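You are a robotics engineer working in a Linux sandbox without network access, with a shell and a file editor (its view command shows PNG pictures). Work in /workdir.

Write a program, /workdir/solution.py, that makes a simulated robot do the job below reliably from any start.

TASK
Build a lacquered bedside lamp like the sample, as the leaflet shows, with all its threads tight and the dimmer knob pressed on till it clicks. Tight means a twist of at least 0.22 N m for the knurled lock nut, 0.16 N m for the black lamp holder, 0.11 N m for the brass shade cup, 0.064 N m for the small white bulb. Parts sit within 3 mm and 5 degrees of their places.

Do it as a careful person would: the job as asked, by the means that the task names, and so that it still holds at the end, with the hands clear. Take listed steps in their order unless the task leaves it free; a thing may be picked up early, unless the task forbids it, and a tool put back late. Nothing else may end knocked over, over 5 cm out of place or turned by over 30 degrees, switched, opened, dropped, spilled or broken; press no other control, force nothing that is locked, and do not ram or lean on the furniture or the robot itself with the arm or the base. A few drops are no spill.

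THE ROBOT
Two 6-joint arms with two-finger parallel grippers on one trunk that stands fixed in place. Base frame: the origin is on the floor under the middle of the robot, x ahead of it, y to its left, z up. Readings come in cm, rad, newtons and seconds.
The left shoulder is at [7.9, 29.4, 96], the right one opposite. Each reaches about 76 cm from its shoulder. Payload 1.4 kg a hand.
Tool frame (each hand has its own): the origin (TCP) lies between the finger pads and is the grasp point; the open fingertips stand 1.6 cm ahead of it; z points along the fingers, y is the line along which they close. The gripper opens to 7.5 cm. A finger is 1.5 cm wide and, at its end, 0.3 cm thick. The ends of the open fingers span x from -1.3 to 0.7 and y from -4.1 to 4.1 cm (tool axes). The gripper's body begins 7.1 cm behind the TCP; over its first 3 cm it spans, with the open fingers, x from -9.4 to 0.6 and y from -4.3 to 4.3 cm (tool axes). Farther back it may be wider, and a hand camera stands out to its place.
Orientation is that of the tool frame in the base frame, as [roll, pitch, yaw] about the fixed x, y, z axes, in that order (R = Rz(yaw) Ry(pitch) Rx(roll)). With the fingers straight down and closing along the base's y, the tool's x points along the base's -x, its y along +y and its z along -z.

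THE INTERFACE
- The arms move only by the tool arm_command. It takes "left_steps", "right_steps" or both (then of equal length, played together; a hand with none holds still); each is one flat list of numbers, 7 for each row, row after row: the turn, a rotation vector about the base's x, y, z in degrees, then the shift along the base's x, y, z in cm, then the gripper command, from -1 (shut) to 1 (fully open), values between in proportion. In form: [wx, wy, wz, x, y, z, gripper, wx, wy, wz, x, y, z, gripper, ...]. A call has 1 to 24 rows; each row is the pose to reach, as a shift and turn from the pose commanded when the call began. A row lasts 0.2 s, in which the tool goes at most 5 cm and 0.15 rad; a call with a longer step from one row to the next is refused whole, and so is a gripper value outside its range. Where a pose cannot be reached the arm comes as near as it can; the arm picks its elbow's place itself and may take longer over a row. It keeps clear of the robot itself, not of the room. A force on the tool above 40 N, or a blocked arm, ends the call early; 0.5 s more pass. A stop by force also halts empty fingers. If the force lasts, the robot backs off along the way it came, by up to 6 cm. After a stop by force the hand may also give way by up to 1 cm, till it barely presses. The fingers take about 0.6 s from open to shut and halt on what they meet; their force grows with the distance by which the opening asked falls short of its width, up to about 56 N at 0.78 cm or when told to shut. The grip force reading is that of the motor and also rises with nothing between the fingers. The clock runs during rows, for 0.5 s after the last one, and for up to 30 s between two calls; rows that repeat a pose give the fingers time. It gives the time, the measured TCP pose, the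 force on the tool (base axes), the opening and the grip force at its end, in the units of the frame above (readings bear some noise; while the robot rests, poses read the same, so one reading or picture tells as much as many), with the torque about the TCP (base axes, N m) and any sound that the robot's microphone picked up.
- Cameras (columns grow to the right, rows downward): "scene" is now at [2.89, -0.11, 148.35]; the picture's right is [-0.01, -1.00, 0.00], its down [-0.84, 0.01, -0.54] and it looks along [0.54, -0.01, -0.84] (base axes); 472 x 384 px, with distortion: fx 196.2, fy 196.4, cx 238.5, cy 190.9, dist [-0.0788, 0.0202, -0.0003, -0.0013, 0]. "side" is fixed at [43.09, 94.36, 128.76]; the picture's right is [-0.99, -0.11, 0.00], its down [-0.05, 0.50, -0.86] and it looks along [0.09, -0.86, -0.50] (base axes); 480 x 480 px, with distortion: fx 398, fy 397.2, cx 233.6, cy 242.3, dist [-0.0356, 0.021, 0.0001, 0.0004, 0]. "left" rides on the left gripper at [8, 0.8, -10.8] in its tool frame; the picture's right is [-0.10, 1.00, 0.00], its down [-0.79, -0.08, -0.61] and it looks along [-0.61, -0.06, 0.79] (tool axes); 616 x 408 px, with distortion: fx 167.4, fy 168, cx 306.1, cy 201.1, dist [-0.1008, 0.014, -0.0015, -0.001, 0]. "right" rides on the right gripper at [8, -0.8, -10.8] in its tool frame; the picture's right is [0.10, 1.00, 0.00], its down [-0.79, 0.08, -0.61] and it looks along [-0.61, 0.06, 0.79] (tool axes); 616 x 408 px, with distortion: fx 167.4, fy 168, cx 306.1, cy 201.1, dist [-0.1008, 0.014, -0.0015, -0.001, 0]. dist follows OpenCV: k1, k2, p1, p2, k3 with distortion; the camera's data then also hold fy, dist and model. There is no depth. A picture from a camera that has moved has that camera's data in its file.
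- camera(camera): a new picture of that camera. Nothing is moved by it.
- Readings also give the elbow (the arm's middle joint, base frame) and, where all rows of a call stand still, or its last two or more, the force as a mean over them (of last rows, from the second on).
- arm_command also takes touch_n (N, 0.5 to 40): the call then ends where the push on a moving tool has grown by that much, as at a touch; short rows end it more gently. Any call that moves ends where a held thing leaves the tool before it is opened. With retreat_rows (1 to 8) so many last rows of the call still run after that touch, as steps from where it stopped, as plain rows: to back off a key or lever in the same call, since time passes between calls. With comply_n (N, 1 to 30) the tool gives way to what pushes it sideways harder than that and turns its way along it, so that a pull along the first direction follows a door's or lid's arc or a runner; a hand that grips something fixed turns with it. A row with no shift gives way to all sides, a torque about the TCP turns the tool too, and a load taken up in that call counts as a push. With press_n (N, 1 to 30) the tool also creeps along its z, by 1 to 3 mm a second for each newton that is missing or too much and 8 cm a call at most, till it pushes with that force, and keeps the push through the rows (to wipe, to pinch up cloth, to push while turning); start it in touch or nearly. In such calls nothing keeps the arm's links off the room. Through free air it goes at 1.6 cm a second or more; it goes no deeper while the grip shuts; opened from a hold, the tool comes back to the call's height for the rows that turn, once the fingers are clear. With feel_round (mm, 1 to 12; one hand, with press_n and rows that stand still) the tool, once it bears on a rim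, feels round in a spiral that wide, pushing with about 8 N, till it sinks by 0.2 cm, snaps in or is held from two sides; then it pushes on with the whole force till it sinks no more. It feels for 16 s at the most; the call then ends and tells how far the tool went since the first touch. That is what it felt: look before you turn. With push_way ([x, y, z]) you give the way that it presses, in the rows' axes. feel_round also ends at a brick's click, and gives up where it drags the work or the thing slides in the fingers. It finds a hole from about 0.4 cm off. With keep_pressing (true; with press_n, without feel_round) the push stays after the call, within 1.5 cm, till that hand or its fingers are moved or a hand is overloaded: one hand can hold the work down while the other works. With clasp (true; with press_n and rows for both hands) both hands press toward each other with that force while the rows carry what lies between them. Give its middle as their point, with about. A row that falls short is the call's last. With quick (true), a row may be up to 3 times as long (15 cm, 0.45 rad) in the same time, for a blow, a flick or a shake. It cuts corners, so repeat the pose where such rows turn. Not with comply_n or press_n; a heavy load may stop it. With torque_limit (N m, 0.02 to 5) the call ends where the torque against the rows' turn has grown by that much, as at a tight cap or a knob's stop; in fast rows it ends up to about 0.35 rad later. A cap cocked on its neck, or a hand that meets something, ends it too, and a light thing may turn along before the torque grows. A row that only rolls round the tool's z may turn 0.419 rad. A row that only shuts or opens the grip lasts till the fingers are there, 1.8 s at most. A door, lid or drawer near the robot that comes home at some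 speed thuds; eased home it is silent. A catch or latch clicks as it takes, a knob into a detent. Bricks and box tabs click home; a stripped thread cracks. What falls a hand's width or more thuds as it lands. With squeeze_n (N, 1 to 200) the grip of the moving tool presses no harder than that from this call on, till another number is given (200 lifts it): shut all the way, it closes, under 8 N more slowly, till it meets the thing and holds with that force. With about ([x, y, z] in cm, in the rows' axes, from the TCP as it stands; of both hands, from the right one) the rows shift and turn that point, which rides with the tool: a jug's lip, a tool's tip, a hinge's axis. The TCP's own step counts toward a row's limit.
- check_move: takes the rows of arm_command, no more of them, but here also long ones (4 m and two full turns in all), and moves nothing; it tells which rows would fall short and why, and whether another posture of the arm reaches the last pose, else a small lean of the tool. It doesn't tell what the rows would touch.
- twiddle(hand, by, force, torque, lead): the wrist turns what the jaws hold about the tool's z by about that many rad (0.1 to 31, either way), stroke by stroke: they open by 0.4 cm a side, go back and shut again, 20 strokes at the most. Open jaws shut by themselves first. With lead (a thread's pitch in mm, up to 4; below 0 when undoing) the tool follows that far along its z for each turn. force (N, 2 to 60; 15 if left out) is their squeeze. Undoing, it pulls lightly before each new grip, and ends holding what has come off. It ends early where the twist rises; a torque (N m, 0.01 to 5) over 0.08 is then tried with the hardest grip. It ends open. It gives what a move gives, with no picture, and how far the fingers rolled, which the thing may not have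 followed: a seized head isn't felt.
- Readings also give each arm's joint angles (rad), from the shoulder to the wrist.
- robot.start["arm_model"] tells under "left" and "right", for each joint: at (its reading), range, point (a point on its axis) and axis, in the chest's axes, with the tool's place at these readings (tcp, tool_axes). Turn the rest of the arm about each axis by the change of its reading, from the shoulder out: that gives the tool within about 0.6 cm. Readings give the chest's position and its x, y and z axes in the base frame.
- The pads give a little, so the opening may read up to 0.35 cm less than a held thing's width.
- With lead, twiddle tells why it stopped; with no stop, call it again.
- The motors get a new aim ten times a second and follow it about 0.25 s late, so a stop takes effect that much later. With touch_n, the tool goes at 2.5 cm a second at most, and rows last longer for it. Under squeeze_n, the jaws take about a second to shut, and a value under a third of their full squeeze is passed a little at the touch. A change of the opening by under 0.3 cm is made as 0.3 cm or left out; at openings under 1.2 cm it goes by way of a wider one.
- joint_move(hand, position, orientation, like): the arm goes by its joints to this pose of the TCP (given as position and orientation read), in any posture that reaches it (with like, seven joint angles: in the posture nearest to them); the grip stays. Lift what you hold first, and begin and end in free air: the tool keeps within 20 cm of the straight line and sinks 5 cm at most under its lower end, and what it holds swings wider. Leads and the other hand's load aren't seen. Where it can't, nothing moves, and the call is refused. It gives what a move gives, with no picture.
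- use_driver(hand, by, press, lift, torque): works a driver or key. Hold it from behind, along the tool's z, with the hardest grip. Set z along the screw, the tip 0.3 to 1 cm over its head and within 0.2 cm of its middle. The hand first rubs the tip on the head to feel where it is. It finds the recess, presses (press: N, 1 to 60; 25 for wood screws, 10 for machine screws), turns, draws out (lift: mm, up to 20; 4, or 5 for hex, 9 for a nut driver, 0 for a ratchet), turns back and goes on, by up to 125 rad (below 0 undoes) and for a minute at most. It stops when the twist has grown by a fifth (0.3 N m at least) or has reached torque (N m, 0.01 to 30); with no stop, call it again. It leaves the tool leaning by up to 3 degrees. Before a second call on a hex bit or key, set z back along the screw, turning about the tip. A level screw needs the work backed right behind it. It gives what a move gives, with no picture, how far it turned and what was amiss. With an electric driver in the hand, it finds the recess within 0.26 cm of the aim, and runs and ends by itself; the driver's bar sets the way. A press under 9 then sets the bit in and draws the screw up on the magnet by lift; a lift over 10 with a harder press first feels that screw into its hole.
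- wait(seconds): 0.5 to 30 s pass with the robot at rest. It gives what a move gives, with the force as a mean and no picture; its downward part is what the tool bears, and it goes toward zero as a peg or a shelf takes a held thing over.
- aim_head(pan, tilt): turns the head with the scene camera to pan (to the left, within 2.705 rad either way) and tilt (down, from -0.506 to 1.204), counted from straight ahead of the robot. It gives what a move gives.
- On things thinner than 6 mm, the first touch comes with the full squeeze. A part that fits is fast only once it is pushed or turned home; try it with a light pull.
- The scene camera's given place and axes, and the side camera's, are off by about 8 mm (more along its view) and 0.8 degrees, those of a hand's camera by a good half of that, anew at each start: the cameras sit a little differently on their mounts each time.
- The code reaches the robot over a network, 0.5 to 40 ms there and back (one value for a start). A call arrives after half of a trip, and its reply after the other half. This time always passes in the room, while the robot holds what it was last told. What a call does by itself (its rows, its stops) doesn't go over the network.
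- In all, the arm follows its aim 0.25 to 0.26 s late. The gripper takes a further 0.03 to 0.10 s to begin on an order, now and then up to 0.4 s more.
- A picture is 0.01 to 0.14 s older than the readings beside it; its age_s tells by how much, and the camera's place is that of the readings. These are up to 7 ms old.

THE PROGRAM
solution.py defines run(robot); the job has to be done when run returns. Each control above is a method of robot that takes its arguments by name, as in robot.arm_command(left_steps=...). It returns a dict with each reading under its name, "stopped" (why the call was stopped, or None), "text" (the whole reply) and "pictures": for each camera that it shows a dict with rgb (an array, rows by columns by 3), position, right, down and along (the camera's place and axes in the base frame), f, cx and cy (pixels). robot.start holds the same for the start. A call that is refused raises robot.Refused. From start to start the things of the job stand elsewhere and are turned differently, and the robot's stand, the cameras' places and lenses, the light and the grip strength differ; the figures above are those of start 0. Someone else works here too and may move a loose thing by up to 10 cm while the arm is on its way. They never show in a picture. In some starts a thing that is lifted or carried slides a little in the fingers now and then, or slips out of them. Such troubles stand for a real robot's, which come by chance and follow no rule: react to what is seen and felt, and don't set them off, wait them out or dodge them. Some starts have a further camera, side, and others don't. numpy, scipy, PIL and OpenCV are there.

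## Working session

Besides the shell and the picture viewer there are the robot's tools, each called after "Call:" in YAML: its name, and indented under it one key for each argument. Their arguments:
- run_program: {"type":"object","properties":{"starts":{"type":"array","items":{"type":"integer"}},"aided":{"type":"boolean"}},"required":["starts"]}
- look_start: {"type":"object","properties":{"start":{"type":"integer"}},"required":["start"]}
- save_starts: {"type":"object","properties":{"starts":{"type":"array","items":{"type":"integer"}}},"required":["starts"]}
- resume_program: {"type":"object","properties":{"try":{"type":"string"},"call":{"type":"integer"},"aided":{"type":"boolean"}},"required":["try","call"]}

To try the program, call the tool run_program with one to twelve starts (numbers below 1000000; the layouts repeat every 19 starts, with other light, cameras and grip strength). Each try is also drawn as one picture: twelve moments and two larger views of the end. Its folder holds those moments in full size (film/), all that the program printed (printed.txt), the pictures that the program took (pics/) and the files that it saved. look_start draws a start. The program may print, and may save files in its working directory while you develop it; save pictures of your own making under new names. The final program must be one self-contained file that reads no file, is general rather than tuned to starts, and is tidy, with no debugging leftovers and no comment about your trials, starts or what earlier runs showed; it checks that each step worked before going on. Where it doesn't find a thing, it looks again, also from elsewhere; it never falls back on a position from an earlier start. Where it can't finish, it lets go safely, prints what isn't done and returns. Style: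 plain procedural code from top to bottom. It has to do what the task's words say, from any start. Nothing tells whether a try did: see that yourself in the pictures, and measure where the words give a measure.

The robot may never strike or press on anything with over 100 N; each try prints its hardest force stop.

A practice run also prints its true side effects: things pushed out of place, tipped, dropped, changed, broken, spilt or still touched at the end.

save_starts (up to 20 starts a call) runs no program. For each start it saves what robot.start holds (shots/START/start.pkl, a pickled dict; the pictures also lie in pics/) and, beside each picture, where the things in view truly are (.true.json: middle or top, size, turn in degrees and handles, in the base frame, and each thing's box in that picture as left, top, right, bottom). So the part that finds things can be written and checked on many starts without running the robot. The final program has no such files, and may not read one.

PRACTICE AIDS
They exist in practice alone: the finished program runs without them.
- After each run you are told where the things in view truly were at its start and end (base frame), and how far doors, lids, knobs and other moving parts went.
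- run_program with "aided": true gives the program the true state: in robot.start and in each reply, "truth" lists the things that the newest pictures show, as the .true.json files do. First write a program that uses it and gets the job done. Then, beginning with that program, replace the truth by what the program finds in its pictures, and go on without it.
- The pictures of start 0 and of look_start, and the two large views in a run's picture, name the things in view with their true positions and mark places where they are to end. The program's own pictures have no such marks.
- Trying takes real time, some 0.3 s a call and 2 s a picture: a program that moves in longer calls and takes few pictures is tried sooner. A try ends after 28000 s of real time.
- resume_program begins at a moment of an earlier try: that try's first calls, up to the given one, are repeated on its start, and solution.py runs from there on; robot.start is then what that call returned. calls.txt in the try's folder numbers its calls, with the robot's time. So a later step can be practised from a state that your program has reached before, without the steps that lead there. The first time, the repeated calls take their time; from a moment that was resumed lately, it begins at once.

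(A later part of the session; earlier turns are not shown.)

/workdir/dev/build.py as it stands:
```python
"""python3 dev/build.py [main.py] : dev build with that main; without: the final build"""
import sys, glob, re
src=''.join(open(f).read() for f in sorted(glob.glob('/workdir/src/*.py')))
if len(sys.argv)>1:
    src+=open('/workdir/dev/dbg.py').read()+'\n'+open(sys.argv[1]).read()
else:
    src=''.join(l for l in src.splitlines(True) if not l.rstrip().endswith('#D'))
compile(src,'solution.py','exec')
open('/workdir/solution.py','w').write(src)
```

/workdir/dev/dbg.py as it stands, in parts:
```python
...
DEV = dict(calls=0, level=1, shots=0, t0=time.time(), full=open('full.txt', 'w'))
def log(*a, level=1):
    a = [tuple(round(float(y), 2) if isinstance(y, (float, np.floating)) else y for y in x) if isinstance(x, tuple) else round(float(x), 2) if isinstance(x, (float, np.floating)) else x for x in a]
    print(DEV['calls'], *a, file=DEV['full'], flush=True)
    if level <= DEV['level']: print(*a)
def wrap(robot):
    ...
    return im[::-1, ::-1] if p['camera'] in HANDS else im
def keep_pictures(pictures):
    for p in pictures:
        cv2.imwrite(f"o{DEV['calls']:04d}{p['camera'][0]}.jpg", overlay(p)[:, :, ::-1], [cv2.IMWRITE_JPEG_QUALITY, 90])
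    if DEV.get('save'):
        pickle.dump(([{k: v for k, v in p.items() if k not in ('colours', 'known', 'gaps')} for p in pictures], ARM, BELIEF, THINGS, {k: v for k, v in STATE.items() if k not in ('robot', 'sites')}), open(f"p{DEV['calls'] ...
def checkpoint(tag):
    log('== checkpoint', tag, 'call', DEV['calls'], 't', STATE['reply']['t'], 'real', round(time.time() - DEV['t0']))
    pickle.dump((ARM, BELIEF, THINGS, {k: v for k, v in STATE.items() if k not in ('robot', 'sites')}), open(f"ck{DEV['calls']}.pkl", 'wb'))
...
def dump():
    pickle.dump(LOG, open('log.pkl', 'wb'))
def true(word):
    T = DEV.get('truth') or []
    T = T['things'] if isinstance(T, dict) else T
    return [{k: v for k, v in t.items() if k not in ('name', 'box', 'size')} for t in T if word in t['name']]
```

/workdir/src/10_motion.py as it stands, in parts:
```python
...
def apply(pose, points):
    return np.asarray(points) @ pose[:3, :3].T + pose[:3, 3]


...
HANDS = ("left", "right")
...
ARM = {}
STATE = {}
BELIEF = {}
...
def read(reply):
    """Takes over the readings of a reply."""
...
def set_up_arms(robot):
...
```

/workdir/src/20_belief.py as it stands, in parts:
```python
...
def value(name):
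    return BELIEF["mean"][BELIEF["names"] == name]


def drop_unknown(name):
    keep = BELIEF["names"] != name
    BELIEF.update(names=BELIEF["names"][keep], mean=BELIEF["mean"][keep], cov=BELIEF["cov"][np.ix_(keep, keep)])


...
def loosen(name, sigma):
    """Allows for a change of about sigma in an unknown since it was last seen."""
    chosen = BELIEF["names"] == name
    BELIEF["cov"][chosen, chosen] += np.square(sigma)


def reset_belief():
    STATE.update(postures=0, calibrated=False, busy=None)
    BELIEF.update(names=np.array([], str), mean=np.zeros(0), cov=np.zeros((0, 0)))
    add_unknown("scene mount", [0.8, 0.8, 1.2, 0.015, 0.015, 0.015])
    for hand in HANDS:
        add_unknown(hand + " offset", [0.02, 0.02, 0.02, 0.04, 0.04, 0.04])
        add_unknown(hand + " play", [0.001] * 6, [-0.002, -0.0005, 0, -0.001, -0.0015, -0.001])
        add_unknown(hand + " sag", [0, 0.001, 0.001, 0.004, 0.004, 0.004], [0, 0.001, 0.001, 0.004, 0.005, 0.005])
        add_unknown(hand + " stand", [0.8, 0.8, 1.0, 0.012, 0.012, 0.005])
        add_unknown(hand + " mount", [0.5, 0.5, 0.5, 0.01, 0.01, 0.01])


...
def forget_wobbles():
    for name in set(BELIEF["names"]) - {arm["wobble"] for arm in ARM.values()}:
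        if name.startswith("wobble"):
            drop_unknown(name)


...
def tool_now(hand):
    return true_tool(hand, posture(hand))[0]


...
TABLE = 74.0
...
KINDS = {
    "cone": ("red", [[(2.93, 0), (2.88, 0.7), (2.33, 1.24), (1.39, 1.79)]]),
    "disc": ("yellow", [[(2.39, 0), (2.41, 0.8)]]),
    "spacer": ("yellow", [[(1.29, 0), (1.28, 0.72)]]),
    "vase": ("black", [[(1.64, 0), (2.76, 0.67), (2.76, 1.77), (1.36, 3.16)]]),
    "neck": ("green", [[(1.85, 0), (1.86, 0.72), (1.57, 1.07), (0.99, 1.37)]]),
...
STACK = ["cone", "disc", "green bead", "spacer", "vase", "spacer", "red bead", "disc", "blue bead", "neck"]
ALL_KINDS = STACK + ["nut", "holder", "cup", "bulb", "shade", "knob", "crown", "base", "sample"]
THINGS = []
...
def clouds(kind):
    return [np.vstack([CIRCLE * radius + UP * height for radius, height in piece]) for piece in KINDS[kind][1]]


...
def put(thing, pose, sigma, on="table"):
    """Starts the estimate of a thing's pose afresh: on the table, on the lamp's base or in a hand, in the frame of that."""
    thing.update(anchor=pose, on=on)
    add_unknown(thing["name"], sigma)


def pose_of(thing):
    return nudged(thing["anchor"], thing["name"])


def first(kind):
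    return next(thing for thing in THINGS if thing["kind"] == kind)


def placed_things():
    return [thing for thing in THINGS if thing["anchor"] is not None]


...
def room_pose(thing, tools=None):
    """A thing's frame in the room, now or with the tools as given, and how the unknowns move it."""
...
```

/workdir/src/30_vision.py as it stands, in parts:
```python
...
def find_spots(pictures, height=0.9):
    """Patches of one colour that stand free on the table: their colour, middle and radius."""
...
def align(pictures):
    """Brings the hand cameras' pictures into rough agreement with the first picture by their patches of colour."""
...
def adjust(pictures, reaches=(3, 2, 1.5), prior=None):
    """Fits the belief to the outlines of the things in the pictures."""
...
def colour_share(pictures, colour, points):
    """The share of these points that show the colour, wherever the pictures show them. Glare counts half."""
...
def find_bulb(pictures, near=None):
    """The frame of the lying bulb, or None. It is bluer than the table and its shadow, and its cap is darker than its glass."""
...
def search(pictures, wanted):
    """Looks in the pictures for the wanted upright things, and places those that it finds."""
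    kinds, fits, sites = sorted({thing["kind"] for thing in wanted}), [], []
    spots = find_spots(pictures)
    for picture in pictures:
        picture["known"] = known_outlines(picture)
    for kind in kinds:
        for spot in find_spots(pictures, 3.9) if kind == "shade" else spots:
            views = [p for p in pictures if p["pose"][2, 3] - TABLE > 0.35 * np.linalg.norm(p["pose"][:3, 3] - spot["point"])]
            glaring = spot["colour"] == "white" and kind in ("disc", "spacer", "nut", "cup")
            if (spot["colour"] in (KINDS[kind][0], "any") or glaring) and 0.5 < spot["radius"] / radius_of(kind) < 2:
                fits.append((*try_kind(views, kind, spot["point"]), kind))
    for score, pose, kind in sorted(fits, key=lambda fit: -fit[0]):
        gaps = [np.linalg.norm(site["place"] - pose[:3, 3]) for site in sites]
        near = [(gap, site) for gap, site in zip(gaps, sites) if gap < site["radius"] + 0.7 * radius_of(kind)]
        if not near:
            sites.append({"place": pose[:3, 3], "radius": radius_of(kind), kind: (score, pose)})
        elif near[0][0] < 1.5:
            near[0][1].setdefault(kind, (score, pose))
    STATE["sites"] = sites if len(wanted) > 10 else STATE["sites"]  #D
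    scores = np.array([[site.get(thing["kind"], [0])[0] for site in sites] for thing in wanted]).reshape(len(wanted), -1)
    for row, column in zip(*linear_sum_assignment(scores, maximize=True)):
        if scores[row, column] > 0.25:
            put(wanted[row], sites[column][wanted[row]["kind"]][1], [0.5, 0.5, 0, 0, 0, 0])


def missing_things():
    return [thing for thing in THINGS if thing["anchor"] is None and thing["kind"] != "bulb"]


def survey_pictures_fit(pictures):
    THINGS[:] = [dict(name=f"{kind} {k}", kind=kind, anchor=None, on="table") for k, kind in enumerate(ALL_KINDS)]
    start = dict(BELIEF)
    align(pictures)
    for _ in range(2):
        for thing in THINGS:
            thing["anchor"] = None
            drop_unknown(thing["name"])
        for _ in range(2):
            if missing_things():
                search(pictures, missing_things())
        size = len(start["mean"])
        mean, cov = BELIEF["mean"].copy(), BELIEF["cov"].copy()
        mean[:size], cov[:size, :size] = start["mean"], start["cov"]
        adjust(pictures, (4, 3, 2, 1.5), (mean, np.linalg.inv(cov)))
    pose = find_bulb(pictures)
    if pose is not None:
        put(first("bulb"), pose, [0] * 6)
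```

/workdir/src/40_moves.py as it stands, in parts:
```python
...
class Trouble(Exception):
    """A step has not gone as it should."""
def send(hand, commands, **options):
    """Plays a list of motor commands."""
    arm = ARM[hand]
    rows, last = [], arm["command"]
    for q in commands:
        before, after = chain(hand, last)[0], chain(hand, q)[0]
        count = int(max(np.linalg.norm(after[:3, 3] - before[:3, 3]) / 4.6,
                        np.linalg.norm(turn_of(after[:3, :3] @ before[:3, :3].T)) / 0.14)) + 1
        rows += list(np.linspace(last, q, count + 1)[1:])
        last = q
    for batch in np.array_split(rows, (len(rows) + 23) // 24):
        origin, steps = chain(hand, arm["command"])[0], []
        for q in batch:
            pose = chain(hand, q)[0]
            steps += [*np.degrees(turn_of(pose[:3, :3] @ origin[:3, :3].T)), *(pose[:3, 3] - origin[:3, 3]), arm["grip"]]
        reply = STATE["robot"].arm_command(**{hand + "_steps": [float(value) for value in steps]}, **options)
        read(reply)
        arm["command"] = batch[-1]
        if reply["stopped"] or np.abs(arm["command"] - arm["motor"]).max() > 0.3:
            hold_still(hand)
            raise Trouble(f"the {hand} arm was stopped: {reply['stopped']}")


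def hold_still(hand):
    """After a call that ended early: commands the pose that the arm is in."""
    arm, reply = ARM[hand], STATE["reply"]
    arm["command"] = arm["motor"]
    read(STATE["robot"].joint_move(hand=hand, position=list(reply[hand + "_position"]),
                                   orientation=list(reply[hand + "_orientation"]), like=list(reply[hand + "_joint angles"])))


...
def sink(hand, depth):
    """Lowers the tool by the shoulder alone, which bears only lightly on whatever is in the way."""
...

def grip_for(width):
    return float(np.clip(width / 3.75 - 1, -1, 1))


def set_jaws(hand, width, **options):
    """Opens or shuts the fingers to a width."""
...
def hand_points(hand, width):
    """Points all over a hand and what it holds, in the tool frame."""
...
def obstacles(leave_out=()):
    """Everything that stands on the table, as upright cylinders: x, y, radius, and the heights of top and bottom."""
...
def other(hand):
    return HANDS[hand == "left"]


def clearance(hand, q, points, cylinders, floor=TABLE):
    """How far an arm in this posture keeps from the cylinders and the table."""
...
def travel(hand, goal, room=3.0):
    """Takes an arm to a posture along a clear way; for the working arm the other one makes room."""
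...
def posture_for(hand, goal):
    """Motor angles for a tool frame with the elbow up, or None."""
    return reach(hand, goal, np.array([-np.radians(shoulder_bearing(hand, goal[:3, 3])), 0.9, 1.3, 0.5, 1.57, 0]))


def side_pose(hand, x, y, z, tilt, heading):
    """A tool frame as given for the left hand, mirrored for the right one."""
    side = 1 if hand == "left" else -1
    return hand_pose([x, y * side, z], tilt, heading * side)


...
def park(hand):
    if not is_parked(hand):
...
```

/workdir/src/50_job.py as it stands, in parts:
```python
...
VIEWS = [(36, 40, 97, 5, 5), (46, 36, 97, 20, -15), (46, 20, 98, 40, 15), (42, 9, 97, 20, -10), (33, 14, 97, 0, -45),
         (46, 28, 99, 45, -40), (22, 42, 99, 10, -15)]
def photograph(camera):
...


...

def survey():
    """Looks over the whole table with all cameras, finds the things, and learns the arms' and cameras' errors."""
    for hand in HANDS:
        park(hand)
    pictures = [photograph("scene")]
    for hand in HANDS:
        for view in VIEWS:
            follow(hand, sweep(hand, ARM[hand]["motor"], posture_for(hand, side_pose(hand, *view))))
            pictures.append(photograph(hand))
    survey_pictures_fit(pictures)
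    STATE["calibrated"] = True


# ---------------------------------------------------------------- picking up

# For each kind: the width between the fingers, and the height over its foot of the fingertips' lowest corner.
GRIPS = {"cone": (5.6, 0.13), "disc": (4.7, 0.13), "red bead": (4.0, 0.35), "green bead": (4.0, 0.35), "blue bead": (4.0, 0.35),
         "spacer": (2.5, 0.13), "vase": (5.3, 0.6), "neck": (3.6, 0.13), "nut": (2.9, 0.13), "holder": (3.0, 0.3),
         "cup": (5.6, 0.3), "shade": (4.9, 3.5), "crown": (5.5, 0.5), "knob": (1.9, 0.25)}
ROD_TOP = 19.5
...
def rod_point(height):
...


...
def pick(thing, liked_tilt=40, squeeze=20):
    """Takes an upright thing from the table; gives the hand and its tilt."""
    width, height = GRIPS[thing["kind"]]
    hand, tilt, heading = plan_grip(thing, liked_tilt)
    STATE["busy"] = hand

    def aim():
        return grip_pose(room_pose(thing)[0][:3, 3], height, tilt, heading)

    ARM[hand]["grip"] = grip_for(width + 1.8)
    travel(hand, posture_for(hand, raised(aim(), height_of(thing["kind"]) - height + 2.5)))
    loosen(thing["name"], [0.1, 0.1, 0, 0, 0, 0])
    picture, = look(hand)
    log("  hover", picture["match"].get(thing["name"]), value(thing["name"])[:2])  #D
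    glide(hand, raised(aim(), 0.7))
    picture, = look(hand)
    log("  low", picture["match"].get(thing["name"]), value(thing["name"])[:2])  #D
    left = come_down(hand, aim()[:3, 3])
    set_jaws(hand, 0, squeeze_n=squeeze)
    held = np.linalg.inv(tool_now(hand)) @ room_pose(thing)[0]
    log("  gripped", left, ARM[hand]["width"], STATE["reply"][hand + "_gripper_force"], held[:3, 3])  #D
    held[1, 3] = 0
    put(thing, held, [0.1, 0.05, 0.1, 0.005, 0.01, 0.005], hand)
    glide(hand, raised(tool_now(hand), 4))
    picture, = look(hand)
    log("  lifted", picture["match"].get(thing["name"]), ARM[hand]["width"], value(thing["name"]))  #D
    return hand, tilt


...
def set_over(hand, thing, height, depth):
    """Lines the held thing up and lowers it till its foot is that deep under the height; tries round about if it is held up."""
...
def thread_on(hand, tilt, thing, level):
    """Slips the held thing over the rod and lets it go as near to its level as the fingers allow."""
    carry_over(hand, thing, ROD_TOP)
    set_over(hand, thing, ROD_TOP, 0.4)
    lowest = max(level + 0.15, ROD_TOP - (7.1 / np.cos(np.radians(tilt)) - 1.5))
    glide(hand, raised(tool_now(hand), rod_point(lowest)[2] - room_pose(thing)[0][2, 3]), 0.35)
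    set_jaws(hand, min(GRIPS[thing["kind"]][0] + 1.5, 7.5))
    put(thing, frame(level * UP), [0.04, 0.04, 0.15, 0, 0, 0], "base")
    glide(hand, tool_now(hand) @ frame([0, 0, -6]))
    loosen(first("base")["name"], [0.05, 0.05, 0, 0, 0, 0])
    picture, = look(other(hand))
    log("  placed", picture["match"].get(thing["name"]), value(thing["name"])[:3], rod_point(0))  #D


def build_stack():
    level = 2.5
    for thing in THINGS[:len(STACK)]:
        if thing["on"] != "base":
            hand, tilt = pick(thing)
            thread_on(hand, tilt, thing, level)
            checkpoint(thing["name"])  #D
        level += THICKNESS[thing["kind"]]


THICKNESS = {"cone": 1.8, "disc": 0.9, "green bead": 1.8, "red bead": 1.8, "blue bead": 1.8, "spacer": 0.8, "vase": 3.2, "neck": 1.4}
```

View /workdir/v/m.png

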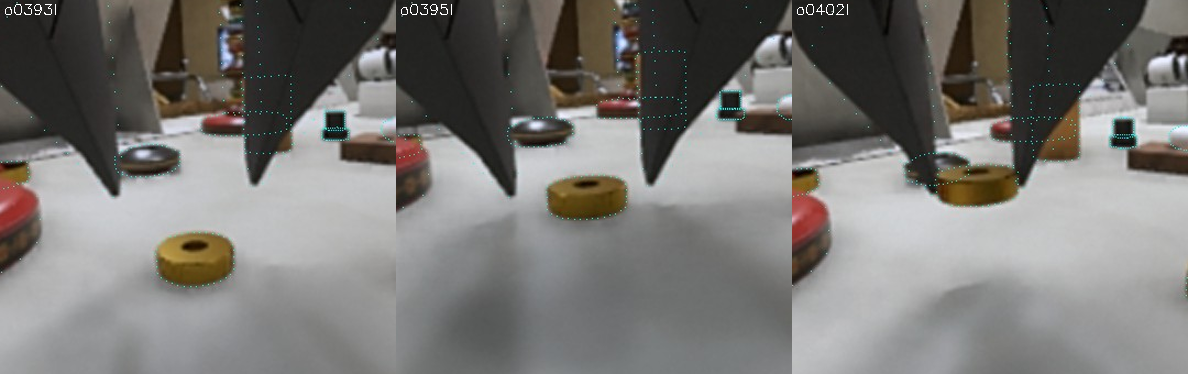

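```bash
cd /workdir
python3 - <<'E'
m=open('src/40_moves.py').read()
m=m.replace('''        if reply["stopped"] or np.abs(arm["command"] - arm["motor"]).max() > 0.3:
            hold_still(hand)
            raise Trouble(f"the {hand} arm was stopped: {reply['stopped']}")''','''        if reply["stopped"] or "out of reach" in reply["text"]:
            hold_still(hand)
            raise Trouble(reply["stopped"] or f"the {hand} arm fell short of its place")''')
m=m.replace('''    """After a call that ended early: commands the pose that the arm is in."""
    arm, reply = ARM[hand], STATE["reply"]
    arm["command"] = arm["motor"]
    read(STATE["robot"].joint_move(hand=hand, position=list(reply[hand + "_position"]),
                                   orientation=list(reply[hand + "_orientation"]), like=list(reply[hand + "_joint angles"])))
''','''    """After a call that ended early: sees to it that the commanded pose is the one that the arm is in."""
    arm, reply = ARM[hand], STATE["reply"]
    arm["command"] = arm["motor"]
    if "now the measured one" not in reply["text"]:
        read(STATE["robot"].joint_move(hand=hand, position=list(reply[hand + "_position"]),
                                       orientation=list(reply[hand + "_orientation"]), like=list(reply[hand + "_joint angles"])))
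''')
m=m.replace('''def grip_for(''','''def wiggle(hand, size):
    """Circles the wrist's commands, so that a thing that bears lightly on a rim slides about on it."""
    arm = ARM[hand]
    middle = arm["command"] + [0, 0, 0, 0.012, 0, 0]
    circle = [middle + size * min(1, 0.4 + angle / 8) * np.array([0, 0, 0, 0.045 * np.sin(angle), 0.033 * np.cos(angle), 0])
              for angle in np.arange(0, 13, np.pi / 3)]
    send(hand, circle + [arm["command"]])


def grip_for(''')
open('src/40_moves.py','w').write(m)

v=open('src/30_vision.py').read()
i=v.index('def missing_things(')
v=v[:i]+'''def missing_things():
    return [thing for thing in THINGS if thing["anchor"] is None and thing["kind"] != "bulb"]


def fit_of(pictures, thing):
    """How well a thing's outline fitted the pictures when the belief was last adjusted to them."""
    matches = np.array([picture["match"].get(thing["name"], (0, 0)) for picture in pictures])
    return matches[:, 0] @ matches[:, 1] / (matches[:, 1].sum() + 5)


def shows_colour(pictures, thing):
    cloud = clouds(thing["kind"])[0]
    inner = apply(room_pose(thing)[0], cloud.mean(0) + 0.75 * (cloud - cloud.mean(0))[::5])
    return colour_share(pictures, KINDS[thing["kind"]][0], inner)


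def first_sight(pictures):
    """Finds all things, and with them the errors of the arms and cameras."""
    THINGS[:] = [dict(name=f"{kind} {k}", kind=kind, anchor=None, on="table") for k, kind in enumerate(ALL_KINDS)]
    start = dict(BELIEF)
    align(pictures)
    for _ in range(2):
        for thing in THINGS:
            lose(thing)
        for _ in range(2):
            if missing_things():
                search(pictures, missing_things())
        size = len(start["mean"])
        mean, cov = BELIEF["mean"].copy(), BELIEF["cov"].copy()
        mean[:size], cov[:size, :size] = start["mean"], start["cov"]
        adjust(pictures, (4, 3, 2, 1.5), (mean, np.linalg.inv(cov)))
    place_bulb(pictures)
    spots = [spot for spot in find_spots(pictures) if spot["colour"] != "white"]
    STATE["clutter"] = [[*spot["point"][:2], spot["radius"], TABLE + 2.3, TABLE] for spot in spots]
    STATE["calibrated"] = True


def place_bulb(pictures):
    bulb = first("bulb")
    if bulb["on"] == "table":
        lose(bulb)
        pose = find_bulb(pictures)
        if pose is not None:
            put(bulb, pose, [0] * 6)


def second_sight(pictures):
    """Finds out which things on the table are no longer where they were, and where they are now."""
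    loose = [thing for thing in placed_things() if thing["on"] == "table" and thing["kind"] != "bulb"]
    for thing in loose:
        loosen(thing["name"], [0.1, 0.1, 0, 0, 0, 0])
    adjust(pictures)
    for thing in loose:
        if fit_of(pictures, thing) < 0.3:
            log("  gone", thing["name"], fit_of(pictures, thing))  #D
            lose(thing)
    if missing_things():
        search(pictures, missing_things())
        adjust(pictures)
    place_bulb(pictures)
'''
v=v.replace('''    spots = find_spots(pictures)
    for picture in pictures:''','''    spots = [spot for spot in find_spots(pictures)
             if all(np.linalg.norm(spot["point"][:2] - other[:2]) > 1 for other in STATE["clutter"])]
    for picture in pictures:''')
v=v.replace('''STATE["sites"] = sites if len(wanted) > 10 else STATE["sites"]  #D''','''STATE["sites"] = sites if len(wanted) > 10 else STATE.get("sites")  #D''')
open('src/30_vision.py','w').write(v)

b=open('src/20_belief.py').read()
b=b.replace('calibrated=False, busy=None)','calibrated=False, busy=None, clutter=[])')
b=b.replace('''def pose_of(''','''def lose(thing):
    thing.update(anchor=None, on="table")
    drop_unknown(thing["name"])


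def pose_of(''')
open('src/20_belief.py','w').write(b)

s=open('src/50_job.py').read()
i=s.index('def survey(');j=s.index('# ---------------------------------------------------------------- picking up')
s=s[:i]+'''def survey():
    """Looks over the whole table with all cameras."""
    for hand in HANDS:
        park(hand)
    forget_wobbles()
    pictures = [photograph("scene")]
    for hand in HANDS:
        ARM[hand]["grip"] = 1.0
        for view in VIEWS:
            goal = posture_for(hand, side_pose(hand, *view))
            if goal is not None and clearance(hand, goal, hand_points(hand, 7.5), obstacles()) > 2.5:
                travel(hand, goal)
                pictures.append(photograph(hand))
    (second_sight if STATE["calibrated"] else first_sight)(pictures)
    keep_pictures(pictures[:1], pictures)  #D


'''+s[j:]
s=s.replace('''    log("  hover", picture["match"].get(thing["name"]), value(thing["name"])[:2])  #D
''','''    log("  hover", picture["match"].get(thing["name"]), value(thing["name"])[:2], shows_colour([picture], thing))  #D
    if fit_of([picture], thing) < 0.25 or shows_colour([picture], thing) < 0.25:
        raise Trouble(f"the {thing['kind']} is not where it was")
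''')
s=s.replace('''    held[1, 3] = 0
''','''    held[1, 3] = 0
    if abs(ARM[hand]["width"] - width - 0.05) > 0.45:
        raise Trouble(f"the fingers did not shut on the {thing['kind']}")
''')
s=s.replace('''        for _ in range(2):
            sink(hand, room_pose(thing)[0][2, 3] - rod_point(height - depth - 0.4)[2])
            sunk = rod_point(height) - room_pose(thing)[0][:3, 3]
            log("  sunk", sunk, (ARM[hand]["command"] - ARM[hand]["motor"])[1] * 1000)  #D
            if sunk[2] > depth:
                return
''','''        sink(hand, room_pose(thing)[0][2, 3] - rod_point(height - depth - 0.5)[2])
        for size in (0.8, 1.0, None):
            sunk = rod_point(height) - room_pose(thing)[0][:3, 3]
            log("  sunk", sunk, (ARM[hand]["command"] - ARM[hand]["motor"])[1] * 1000)  #D
            if sunk[2] > depth and np.hypot(*sunk[:2]) < 0.6:
                if DEV.get("wiggle") and size == 0.8: wiggle(hand, 0.8); wiggle(hand, 1.0)  #D
                return
            if size:
                wiggle(hand, size)
''')
s=s.replace('set_over(hand, thing, ROD_TOP, 0.4)','set_over(hand, thing, ROD_TOP, 0.33)')
s=s.replace('''    log("  placed", picture["match"].get(thing["name"]), value(thing["name"])[:3], rod_point(0))  #D
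''','''    log("  placed", picture["match"].get(thing["name"]), value(thing["name"])[:3], rod_point(0), shows_colour([picture], thing))  #D
''')
i=s.index('def build_stack(');j=s.index('THICKNESS = ')
s=s[:i]+'''def recover(thing):
    """After trouble: gets the hands clear and looks at everything anew."""
    for hand in HANDS:
        if thing["on"] == hand:
            if ARM[hand]["width"] > 1.5: raise RuntimeError("still held")  #D
            lose(thing)
        if ARM[hand]["grip"] < -0.9:
            set_jaws(hand, 7.5)
    survey()


def build_stack():
    level = 2.5
    for thing in THINGS[:len(STACK)]:
        for attempt in range(4):
            if thing["on"] == "base":
                break
            try:
                if thing["anchor"] is None:
                    raise RuntimeError(f"the {thing['kind']} is not to be seen")
                hand, tilt = pick(thing)
                thread_on(hand, tilt, thing, level)
                checkpoint(thing["name"])  #D
            except Trouble as trouble:
                log("TROUBLE", thing["name"], trouble, STATE["reply"]["t"], [tool_now(h)[:3, 3] for h in HANDS if thing["on"] == h], level=0)  #D
                recover(thing)
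                log("   then", thing["anchor"] is not None and room_pose(thing)[0][:3, 3], true(thing["kind"].split()[-1]), level=0)  #D
        level += THICKNESS[thing["kind"]]


'''+s[j:]
open('src/50_job.py','w').write(s)
d=open('dev/dbg.py').read()
d=d.replace('def keep_pictures(pictures):\n    for p in pictures:','def keep_pictures(shown, pictures=None):\n    pictures = pictures or shown\n    for p in shown:')
open('dev/dbg.py','w').write(d)
t=open('dev/t_survey.py').read().replace('survey_pictures_fit','first_sight');open('dev/t_survey.py','w').write(t)
E
cat > dev/m1.py <<'E'
def run(robot):
    robot = wrap(robot); DEV['save'] = True; DEV['level'] = 0; DEV['wiggle'] = True
    set_up_arms(robot); reset_belief()
    try:
        survey(); checkpoint('survey')
        log('missing', [t['kind'] for t in THINGS if t['anchor'] is None], np.array(STATE['clutter']).reshape(-1,5)[:,:3].round(1).tolist())
        build_stack()
    except RuntimeError as e: print(e)
    finally:
        dump()
E
python3 dev/build.py dev/m1.py
```

```text
(no output)
```

Call:
run_program:
  starts: [0,2,3,5,6,7]
  aided: true

```text
start 0: the program ran to its end; ended at 557 s after 331 calls; force stops 0; side effects: none; picture: runs/017_start0/film.png
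truly, at the start (base frame, cm): red cone middle [37.6, 9.6, 74.9], turned 43.0 degrees; yellow disc middle [44.5, 44.5, 74.4], turned -46.0 degrees; green bead middle [68.5, 36.2, 74.9], turned -47.0 degrees; brass spacer middle [56.9, 34.2, 74.4], turned 66.0 degrees; black vase middle [54.0, 25.7, 75.6], turned -28.0 degrees; brass spacer middle [52.7, 41.0, 74.4], turned 56.0 degrees; red bead middle [44.0, 21.2, 74.9], turned -10.0 degrees; yellow disc middle [40.2, 31.5, 74.4], turned -21.0 degrees; blue bead middle [66.5, 44.6, 74.9], turned -105.0 degrees; green neck middle [68.5, 10.5, 74.7], turned 16.0 degrees; amber lamp shade middle [55.9, -27.6, 77.9], turned -107.0 degrees; black shade crown middle [59.2, -13.8, 75.0], turned 63.0 degrees; knurled lock nut middle [43.4, -3.7, 74.4], turned 81.0 degrees; black lamp holder middle [52.7, -37.5, 75.7], turned 28.0 degrees; brass shade cup middle [67.4, -3.2, 74.7], turned -7.0 degrees; small white bulb middle [44.3, -37.1, 75.3], turned -118.0 degrees
truly, at the end (base frame, cm): red cone middle [55.0, 5.0, 77.4], turned 47.0 degrees; yellow disc middle [54.9, 5.0, 88.0], turned -49.0 degrees; green bead middle [55.0, 4.9, 80.1], turned -81.0 degrees; brass spacer middle [55.0, 5.0, 85.4], turned 35.0 degrees; black vase middle [55.1, 5.0, 83.4], turned -50.0 degrees; brass spacer middle [55.1, 5.0, 81.4], turned 16.0 degrees; red bead middle [55.0, 5.0, 86.7], turned -26.0 degrees; yellow disc middle [54.9, 5.0, 78.7], turned -50.0 degrees; blue bead middle [55.0, 5.0, 89.4], turned -145.0 degrees; green neck middle [54.9, 5.0, 91.0], turned 9.0 degrees; amber lamp shade middle [55.9, -27.6, 77.9], turned -107.0 degrees; black shade crown middle [59.2, -13.8, 75.0], turned 63.0 degrees; knurled lock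 nut middle [43.4, -3.7, 74.4], turned 81.0 degrees; black lamp holder middle [52.7, -37.5, 75.7], turned 28.0 degrees; brass shade cup middle [67.4, -3.2, 74.7], turned -7.0 degrees; small white bulb middle [44.3, -37.1, 75.3], turned -118.0 degrees

start 2: the program ran to its end; ended at 144 s after 71 calls; force stops 0; side effects: none; picture: runs/017_start2/film.png
truly, at the start (base frame, cm): red cone middle [34.8, 1.8, 74.9], turned 88.0 degrees; yellow disc middle [34.5, 37.1, 74.4], turned 24.0 degrees; green bead middle [35.6, 17.1, 74.9], turned 88.0 degrees; brass spacer middle [41.8, 34.4, 74.4], turned -40.0 degrees; black vase middle [45.2, 26.0, 75.6], turned 72.0 degrees; brass spacer middle [61.7, 15.9, 74.4], turned -135.0 degrees; red bead middle [61.1, 9.6, 74.9], turned 167.0 degrees; yellow disc middle [41.7, 45.7, 74.4], turned -113.0 degrees; blue bead middle [53.1, 24.0, 74.9], turned 150.0 degrees; green neck middle [45.0, -45.2, 74.7], turned -171.0 degrees; amber lamp shade middle [53.7, -29.9, 77.9], turned -12.0 degrees; black shade crown middle [35.7, -15.4, 75.0], turned 176.0 degrees; knurled lock nut middle [37.8, -5.1, 74.4], turned -130.0 degrees; black lamp holder middle [48.6, 14.0, 75.7], turned 2.0 degrees; brass shade cup middle [51.1, -17.4, 74.7], turned 172.0 degrees; small white bulb middle [35.9, -24.9, 75.3], turned 99.0 degrees
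truly, at the end (base frame, cm): red cone middle [50.0, 0.0, 77.4], turned 100.0 degrees; yellow disc middle [35.1, 37.2, 74.4], turned 25.0 degrees; green bead middle [35.6, 17.1, 74.9], turned 88.0 degrees; brass spacer middle [41.8, 34.4, 74.4], turned -40.0 degrees; black vase middle [45.2, 26.0, 75.6], turned 72.0 degrees; brass spacer middle [61.7, 15.9, 74.4], turned -135.0 degrees; red bead middle [61.1, 9.6, 74.9], turned 167.0 degrees; yellow disc middle [41.7, 45.7, 74.4], turned -113.0 degrees; blue bead middle [53.1, 24.0, 74.9], turned 150.0 degrees; green neck middle [45.0, -45.2, 74.7], turned -171.0 degrees; amber lamp shade middle [53.7, -29.9, 77.9], turned -12.0 degrees; black shade crown middle [35.7, -15.4, 75.0], turned 176.0 degrees; knurled lock nut middle [37.8, -5.1, 74.4], turned -130.0 degrees; black lamp holder middle [48.6, 14.0, 75.7], turned 2.0 degrees; brass shade cup middle [51.1, -17.4, 74.7], turned 172.0 degrees; small white bulb middle [35.9, -24.9, 75.3], turned 99.0 degrees
TROUBLE disc 1 stopped in row 6 (left hand): the held thing left the tool; the commanded pose is now the measured one 143.6 [array([34.39, 37.28, 79.77])]
still held

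start 3: the program ran to its end; ended at 366 s after 199 calls; force stops 0; side effects: none; picture: runs/017_start3/film.png
truly, at the start (base frame, cm): red cone middle [35.3, -9.8, 74.9], turned 69.0 degrees; yellow disc middle [50.2, 38.7, 74.4], turned 113.0 degrees; green bead middle [43.0, 30.1, 74.9], turned 33.0 degrees; brass spacer middle [39.1, 15.6, 74.4], turned 180.0 degrees; black vase middle [34.4, 3.5, 75.6], turned -111.0 degrees; brass spacer middle [37.4, 10.9, 74.4], turned 76.0 degrees; red bead middle [61.1, 47.6, 74.9], turned 88.0 degrees; yellow disc middle [51.6, 22.3, 74.4], turned -150.0 degrees; blue bead middle [34.7, 39.0, 74.9], turned -107.0 degrees; green neck middle [62.9, -31.3, 74.7], turned 114.0 degrees; amber lamp shade middle [54.8, -29.4, 77.9], turned -79.0 degrees; black shade crown middle [49.3, 12.4, 75.0], turned -82.0 degrees; knurled lock nut middle [29.2, -20.7, 74.4], turned -18.0 degrees; black lamp holder middle [46.3, -33.6, 75.7], turned 156.0 degrees; brass shade cup middle [36.5, -18.5, 74.7], turned 92.0 degrees; small white bulb middle [48.8, -11.7, 75.3], turned -31.0 degrees
truly, at the end (base frame, cm): red cone middle [50.0, 0.0, 77.4], turned 87.0 degrees; yellow disc middle [50.0, 0.0, 78.7], turned 70.0 degrees; green bead middle [49.9, 0.0, 80.1], turned -2.0 degrees; brass spacer middle [50.0, 0.0, 81.4], turned 169.0 degrees; black vase middle [35.1, -1.2, 75.6], turned -32.0 degrees; brass spacer middle [37.4, 10.9, 74.4], turned 76.0 degrees; red bead middle [61.1, 47.6, 74.9], turned 88.0 degrees; yellow disc middle [51.6, 22.3, 74.4], turned -150.0 degrees; blue bead middle [34.7, 39.0, 74.9], turned -107.0 degrees; green neck middle [62.9, -31.3, 74.7], turned 114.0 degrees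; amber lamp shade middle [54.8, -29.4, 77.9], turned -79.0 degrees; black shade crown middle [49.3, 12.4, 75.0], turned -82.0 degrees; knurled lock nut middle [29.2, -20.7, 74.4], turned -18.0 degrees; black lamp holder middle [46.3, -33.6, 75.7], turned 156.0 degrees; brass shade cup middle [36.5, -18.5, 74.7], turned 92.0 degrees; small white bulb middle [48.8, -11.7, 75.3], turned -31.0 degrees
TROUBLE spacer 3 stopped in row 7 (left hand): the held thing left the tool; the commanded pose is now the measured one 236.4 [array([46.66, 11.08, 89.17])]
   then [43.78 13.39 74.  ] [{'centre': [44.8, 13.5, 74.4], 'yaw': -167.0, 'tilt': 180, 'foot_top_z': [74.0, 74.8]}, {'centre': [37.4, 10.9, 74.4], 'yaw': 76.0, 'tilt': 0, 'foot_top_z': [74.0, 74.8]}]
TROUBLE vase 4 stopped in row 8 (left hand): the held thing left the tool; the commanded pose is now the measured one 365.5 [array([40.55,  3.3 , 94.38])]
still held

start 5: the program ran to its end; ended at 865 s after 516 calls; force stops 0; side effects: none; picture: runs/017_start5/film.png
truly, at the start (base frame, cm): red cone middle [62.7, 8.1, 74.9], turned -26.0 degrees; yellow disc middle [44.2, 10.5, 74.4], turned -7.0 degrees; green bead middle [42.7, 2.8, 74.9], turned 124.0 degrees; brass spacer middle [46.9, 34.1, 74.4], turned 74.0 degrees; black vase middle [37.9, 35.2, 75.6], turned -142.0 degrees; brass spacer middle [41.4, 23.2, 74.4], turned -63.0 degrees; red bead middle [59.1, 25.2, 74.9], turned 90.0 degrees; yellow disc middle [58.0, 33.4, 74.4], turned -106.0 degrees; blue bead middle [66.0, 16.5, 74.9], turned 48.0 degrees; green neck middle [36.3, -31.7, 74.7], turned 11.0 degrees; amber lamp shade middle [60.9, -18.4, 77.9], turned 44.0 degrees; black shade crown middle [41.2, -6.2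, 75.0], turned 67.0 degrees; knurled lock nut middle [71.5, -8.8, 74.4], turned 106.0 degrees; black lamp holder middle [67.4, -0.7, 75.7], turned -52.0 degrees; brass shade cup middle [58.2, -29.3, 74.7], turned 172.0 degrees; small white bulb middle [41.6, -22.5, 75.3], turned 152.0 degrees
truly, at the end (base frame, cm): red cone middle [55.0, -5.0, 77.4], turned -40.0 degrees; yellow disc middle [55.1, -5.0, 78.7], turned -14.0 degrees; green bead middle [55.0, -4.9, 80.1], turned 125.0 degrees; brass spacer middle [55.0, -4.9, 81.4], turned 33.0 degrees; black vase middle [55.1, -5.0, 83.4], turned 174.0 degrees; brass spacer middle [55.0, -5.0, 85.4], turned -34.0 degrees; red bead middle [55.1, -5.1, 86.7], turned 61.0 degrees; yellow disc middle [55.0, -5.1, 88.0], turned -144.0 degrees; blue bead middle [55.1, -5.0, 89.4], turned 29.0 degrees; green neck middle [54.9, -5.0, 91.0], turned 43.0 degrees; amber lamp shade middle [60.9, -18.4, 77.9], turned 44.0 degrees; black shade crown middle [41.2, -6.2, 75.0], turned 67.0 degrees; knurled lock nut middle [71.5, -8.8, 74.4], turned 106.0 degrees; black lamp holder middle [67.4, -0.7, 75.7], turned -52.0 degrees; brass shade cup middle [58.2, -29.3, 74.7], turned 172.0 degrees; small white bulb middle [41.6, -22.5, 75.3], turned 152.0 degrees
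TROUBLE spacer 5 stopped in row 2 (left hand): the held thing left the tool; the commanded pose is now the measured one 481.2 []
   then [40.88 23.12 74.  ] [{'centre': [55.0, -4.9, 81.4], 'yaw': 33.0, 'tilt': 0, 'foot_top_z': [81.0, 81.8]}, {'centre': [42.8, 23.2, 74.4], 'yaw': -8.0, 'tilt': 0, 'foot_top_z': [74.0, 74.8]}]

start 6: the program crashed; ended at 587 s after 321 calls; force stops 0; side effects: none; picture: runs/017_start6/film.png
truly, at the start (base frame, cm): red cone middle [29.6, 8.8, 74.9], turned -36.0 degrees; yellow disc middle [28.3, 29.1, 74.4], turned -65.0 degrees; green bead middle [50.2, 17.5, 74.9], turned -133.0 degrees; brass spacer middle [29.8, 49.8, 74.4], turned 106.0 degrees; black vase middle [41.8, 18.0, 75.6], turned 150.0 degrees; brass spacer middle [47.8, 29.9, 74.4], turned 29.0 degrees; red bead middle [38.6, 34.4, 74.9], turned 18.0 degrees; yellow disc middle [32.5, 21.4, 74.4], turned 94.0 degrees; blue bead middle [54.6, 33.9, 74.9], turned -41.0 degrees; green neck middle [41.5, -10.7, 74.7], turned -98.0 degrees; amber lamp shade middle [30.9, -14.1, 77.9], turned 2.0 degrees; black shade crown middle [60.8, 3.6, 75.0], turned -81.0 degrees; knurled lock nut middle [61.4, -21.0, 74.4], turned 103.0 degrees; black lamp holder middle [28.4, -1.4, 75.7], turned -32.0 degrees; brass shade cup middle [50.4, -28.6, 74.7], turned 99.0 degrees; small white bulb middle [55.6, -8.1, 75.3], turned -126.0 degrees
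truly, at the end (base frame, cm): red cone middle [45.0, 5.0, 77.4], turned -32.0 degrees; yellow disc middle [28.3, 29.1, 74.4], turned -65.0 degrees; green bead middle [45.1, 5.0, 80.1], turned -144.0 degrees; brass spacer middle [29.8, 49.8, 74.4], turned 106.0 degrees; black vase middle [44.9, 5.0, 83.4], turned 135.0 degrees; brass spacer middle [44.9, 5.1, 81.4], turned -3.0 degrees; red bead middle [44.9, 5.0, 85.9], turned -31.0 degrees; yellow disc middle [45.0, 4.9, 78.7], turned 78.0 degrees; blue bead middle [54.6, 33.9, 74.9], turned -41.0 degrees; green neck middle [41.5, -10.7, 74.7], turned -98.0 degrees; amber lamp shade middle [30.9, -14.1, 77.9], turned 2.0 degrees; black shade crown middle [60.8, 3.6, 75.0], turned -81.0 degrees; knurled lock nut middle [61.4, -21.0, 74.4], turned 103.0 degrees; black lamp holder middle [28.4, -1.4, 75.7], turned -32.0 degrees; brass shade cup middle [50.4, -28.6, 74.7], turned 99.0 degrees; small white bulb middle [55.6, -8.1, 75.3], turned -126.0 degrees
}, {'centre': [44.9, 5.1, 81.4], 'yaw': -3.0, 'tilt': 0, 'foot_top_z': [81.0, 81.8]}]
TROUBLE spacer 5 the left arm fell short of its place 436.7 []
   then [28.92 49.73 74.  ] [{'centre': [29.8, 49.8, 74.4], 'yaw': 106.0, 'tilt': 0, 'foot_top_z': [74.0, 74.8]}, {'centre': [44.9, 5.1, 81.4], 'yaw': -3.0, 'tilt': 0, 'foot_top_z': [81.0, 81.8]}]
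TROUBLE spacer 5 the left arm fell short of its place 490.5 []
   then [28.94 49.72 74.  ] [{'centre': [29.8, 49.8, 74.4], 'yaw': 106.0, 'tilt': 0, 'foot_top_z': [74.0, 74.8]}, {'centre': [44.9, 5.1, 81.4], 'yaw': -3.0, 'tilt': 0, 'foot_top_z': [81.0, 81.8]}]
Traceback (most recent call last):
  File "solution.py", line 1308, in run
    build_stack()
    ~~~~~~~~~~~^^
  File "solution.py", line 1239, in build_stack
    hand, tilt = pick(thing)
                 ~~~~^^^^^^^
  File "solution.py", line 1113, in pick
    travel(hand, posture_for(hand, raised(aim(), height_of(thing["kind"]) - height + 2.5)))
    ~~~~~~^^^^^^^^^^^^^^^^^^^^^^^^^^^^^^^^^^^^^^^^^^^^^^^^^^^^^^^^^^^^^^^^^^^^^^^^^^^^^^^^^
  File "solution.py", line 974, in travel
    follow(hand, [q for a, b in zip(way, way[1:]) for q in sweep(hand, a, b)])
    ~~~~~~^^^^^^^^^^^^^^^^^^^^^^^^^^^^^^^^^^^^^^^^^^^^^^^^^^^^^^^^^^^^^^^^^^^^
  File "solution.py", line 776, in follow
    send(hand, commands[1:] + commands[-1:] * rest, **options)
    ~~~~^^^^^^^^^^^^^^^^^^^^^^^^^^^^^^^^^^^^^^^^^^^^^^^^^^^^^^
  File "solution.py", line 749, in send
    hold_still(hand)
    ~~~~~~~~~~^^^^^^
  File "solution.py", line 758, in hold_still
    read(STATE["robot"].joint_move(hand=hand, position=list(reply[hand + "_position"]),
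         ~~~~~~~~~~~~~~~~~~~~~~~~~^^^^^^^^^^^^^^^^^^^^^^^^^^^^^^^^^^^^^^^^^^^^^^^^^^^^^
  File "solution.py", line 1266, in f
    r = getattr(robot, name)(**kw)
Refused: it found no way there; nothing moved

start 7: the program ran to its end; ended at 639 s after 384 calls; force stops 0; side effects: none; picture: runs/017_start7/film.png
truly, at the start (base frame, cm): red cone middle [38.2, 4.0, 74.9], turned -169.0 degrees; yellow disc middle [31.7, 27.9, 74.4], turned -86.0 degrees; green bead middle [49.9, 37.4, 74.9], turned -111.0 degrees; brass spacer middle [33.2, 43.6, 74.4], turned -129.0 degrees; black vase middle [42.0, 54.7, 75.6], turned -143.0 degrees; brass spacer middle [65.5, 6.6, 74.4], turned -81.0 degrees; red bead middle [37.5, 14.6, 74.9], turned -144.0 degrees; yellow disc middle [59.9, 19.3, 74.4], turned 12.0 degrees; blue bead middle [58.5, 33.7, 74.9], turned -90.0 degrees; green neck middle [43.8, -8.1, 74.7], turned -2.0 degrees; amber lamp shade middle [35.3, -14.6, 77.9], turned -173.0 degrees; black shade crown middle [43.2, 23.1, 75.0], turned -113.0 degrees; knurled lock nut middle [64.6, -15.6, 74.4], turned 13.0 degrees; black lamp holder middle [61.5, -0.4, 75.7], turned 29.0 degrees; brass shade cup middle [50.8, -16.3, 74.7], turned 155.0 degrees; small white bulb middle [40.1, -20.1, 75.3], turned 80.0 degrees
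truly, at the end (base frame, cm): red cone middle [50.0, 5.0, 77.4], turned -159.0 degrees; yellow disc middle [50.1, 5.0, 88.0], turned -112.0 degrees; green bead middle [50.0, 4.9, 80.1], turned -149.0 degrees; brass spacer middle [50.0, 4.9, 81.4], turned 175.0 degrees; black vase middle [49.9, 5.0, 83.4], turned 150.0 degrees; brass spacer middle [49.9, 5.0, 85.4], turned -89.0 degrees; red bead middle [50.0, 5.1, 86.7], turned -142.0 degrees; yellow disc middle [50.1, 5.0, 78.7], turned -51.0 degrees; blue bead middle [50.0, 5.0, 89.4], turned -125.0 degrees; green neck middle [50.1, 5.0, 91.0], turned 13.0 degrees; amber lamp shade middle [35.3, -14.6, 77.9], turned -173.0 degrees; black shade crown middle [43.2, 23.1, 75.0], turned -113.0 degrees; knurled lock nut middle [64.6, -15.6, 74.4], turned 13.0 degrees; black lamp holder middle [61.5, -0.4, 75.7], turned 29.0 degrees; brass shade cup middle [50.8, -16.3, 74.7], turned 155.0 degrees; small white bulb middle [40.1, -20.1, 75.3], turned 80.0 degrees
```

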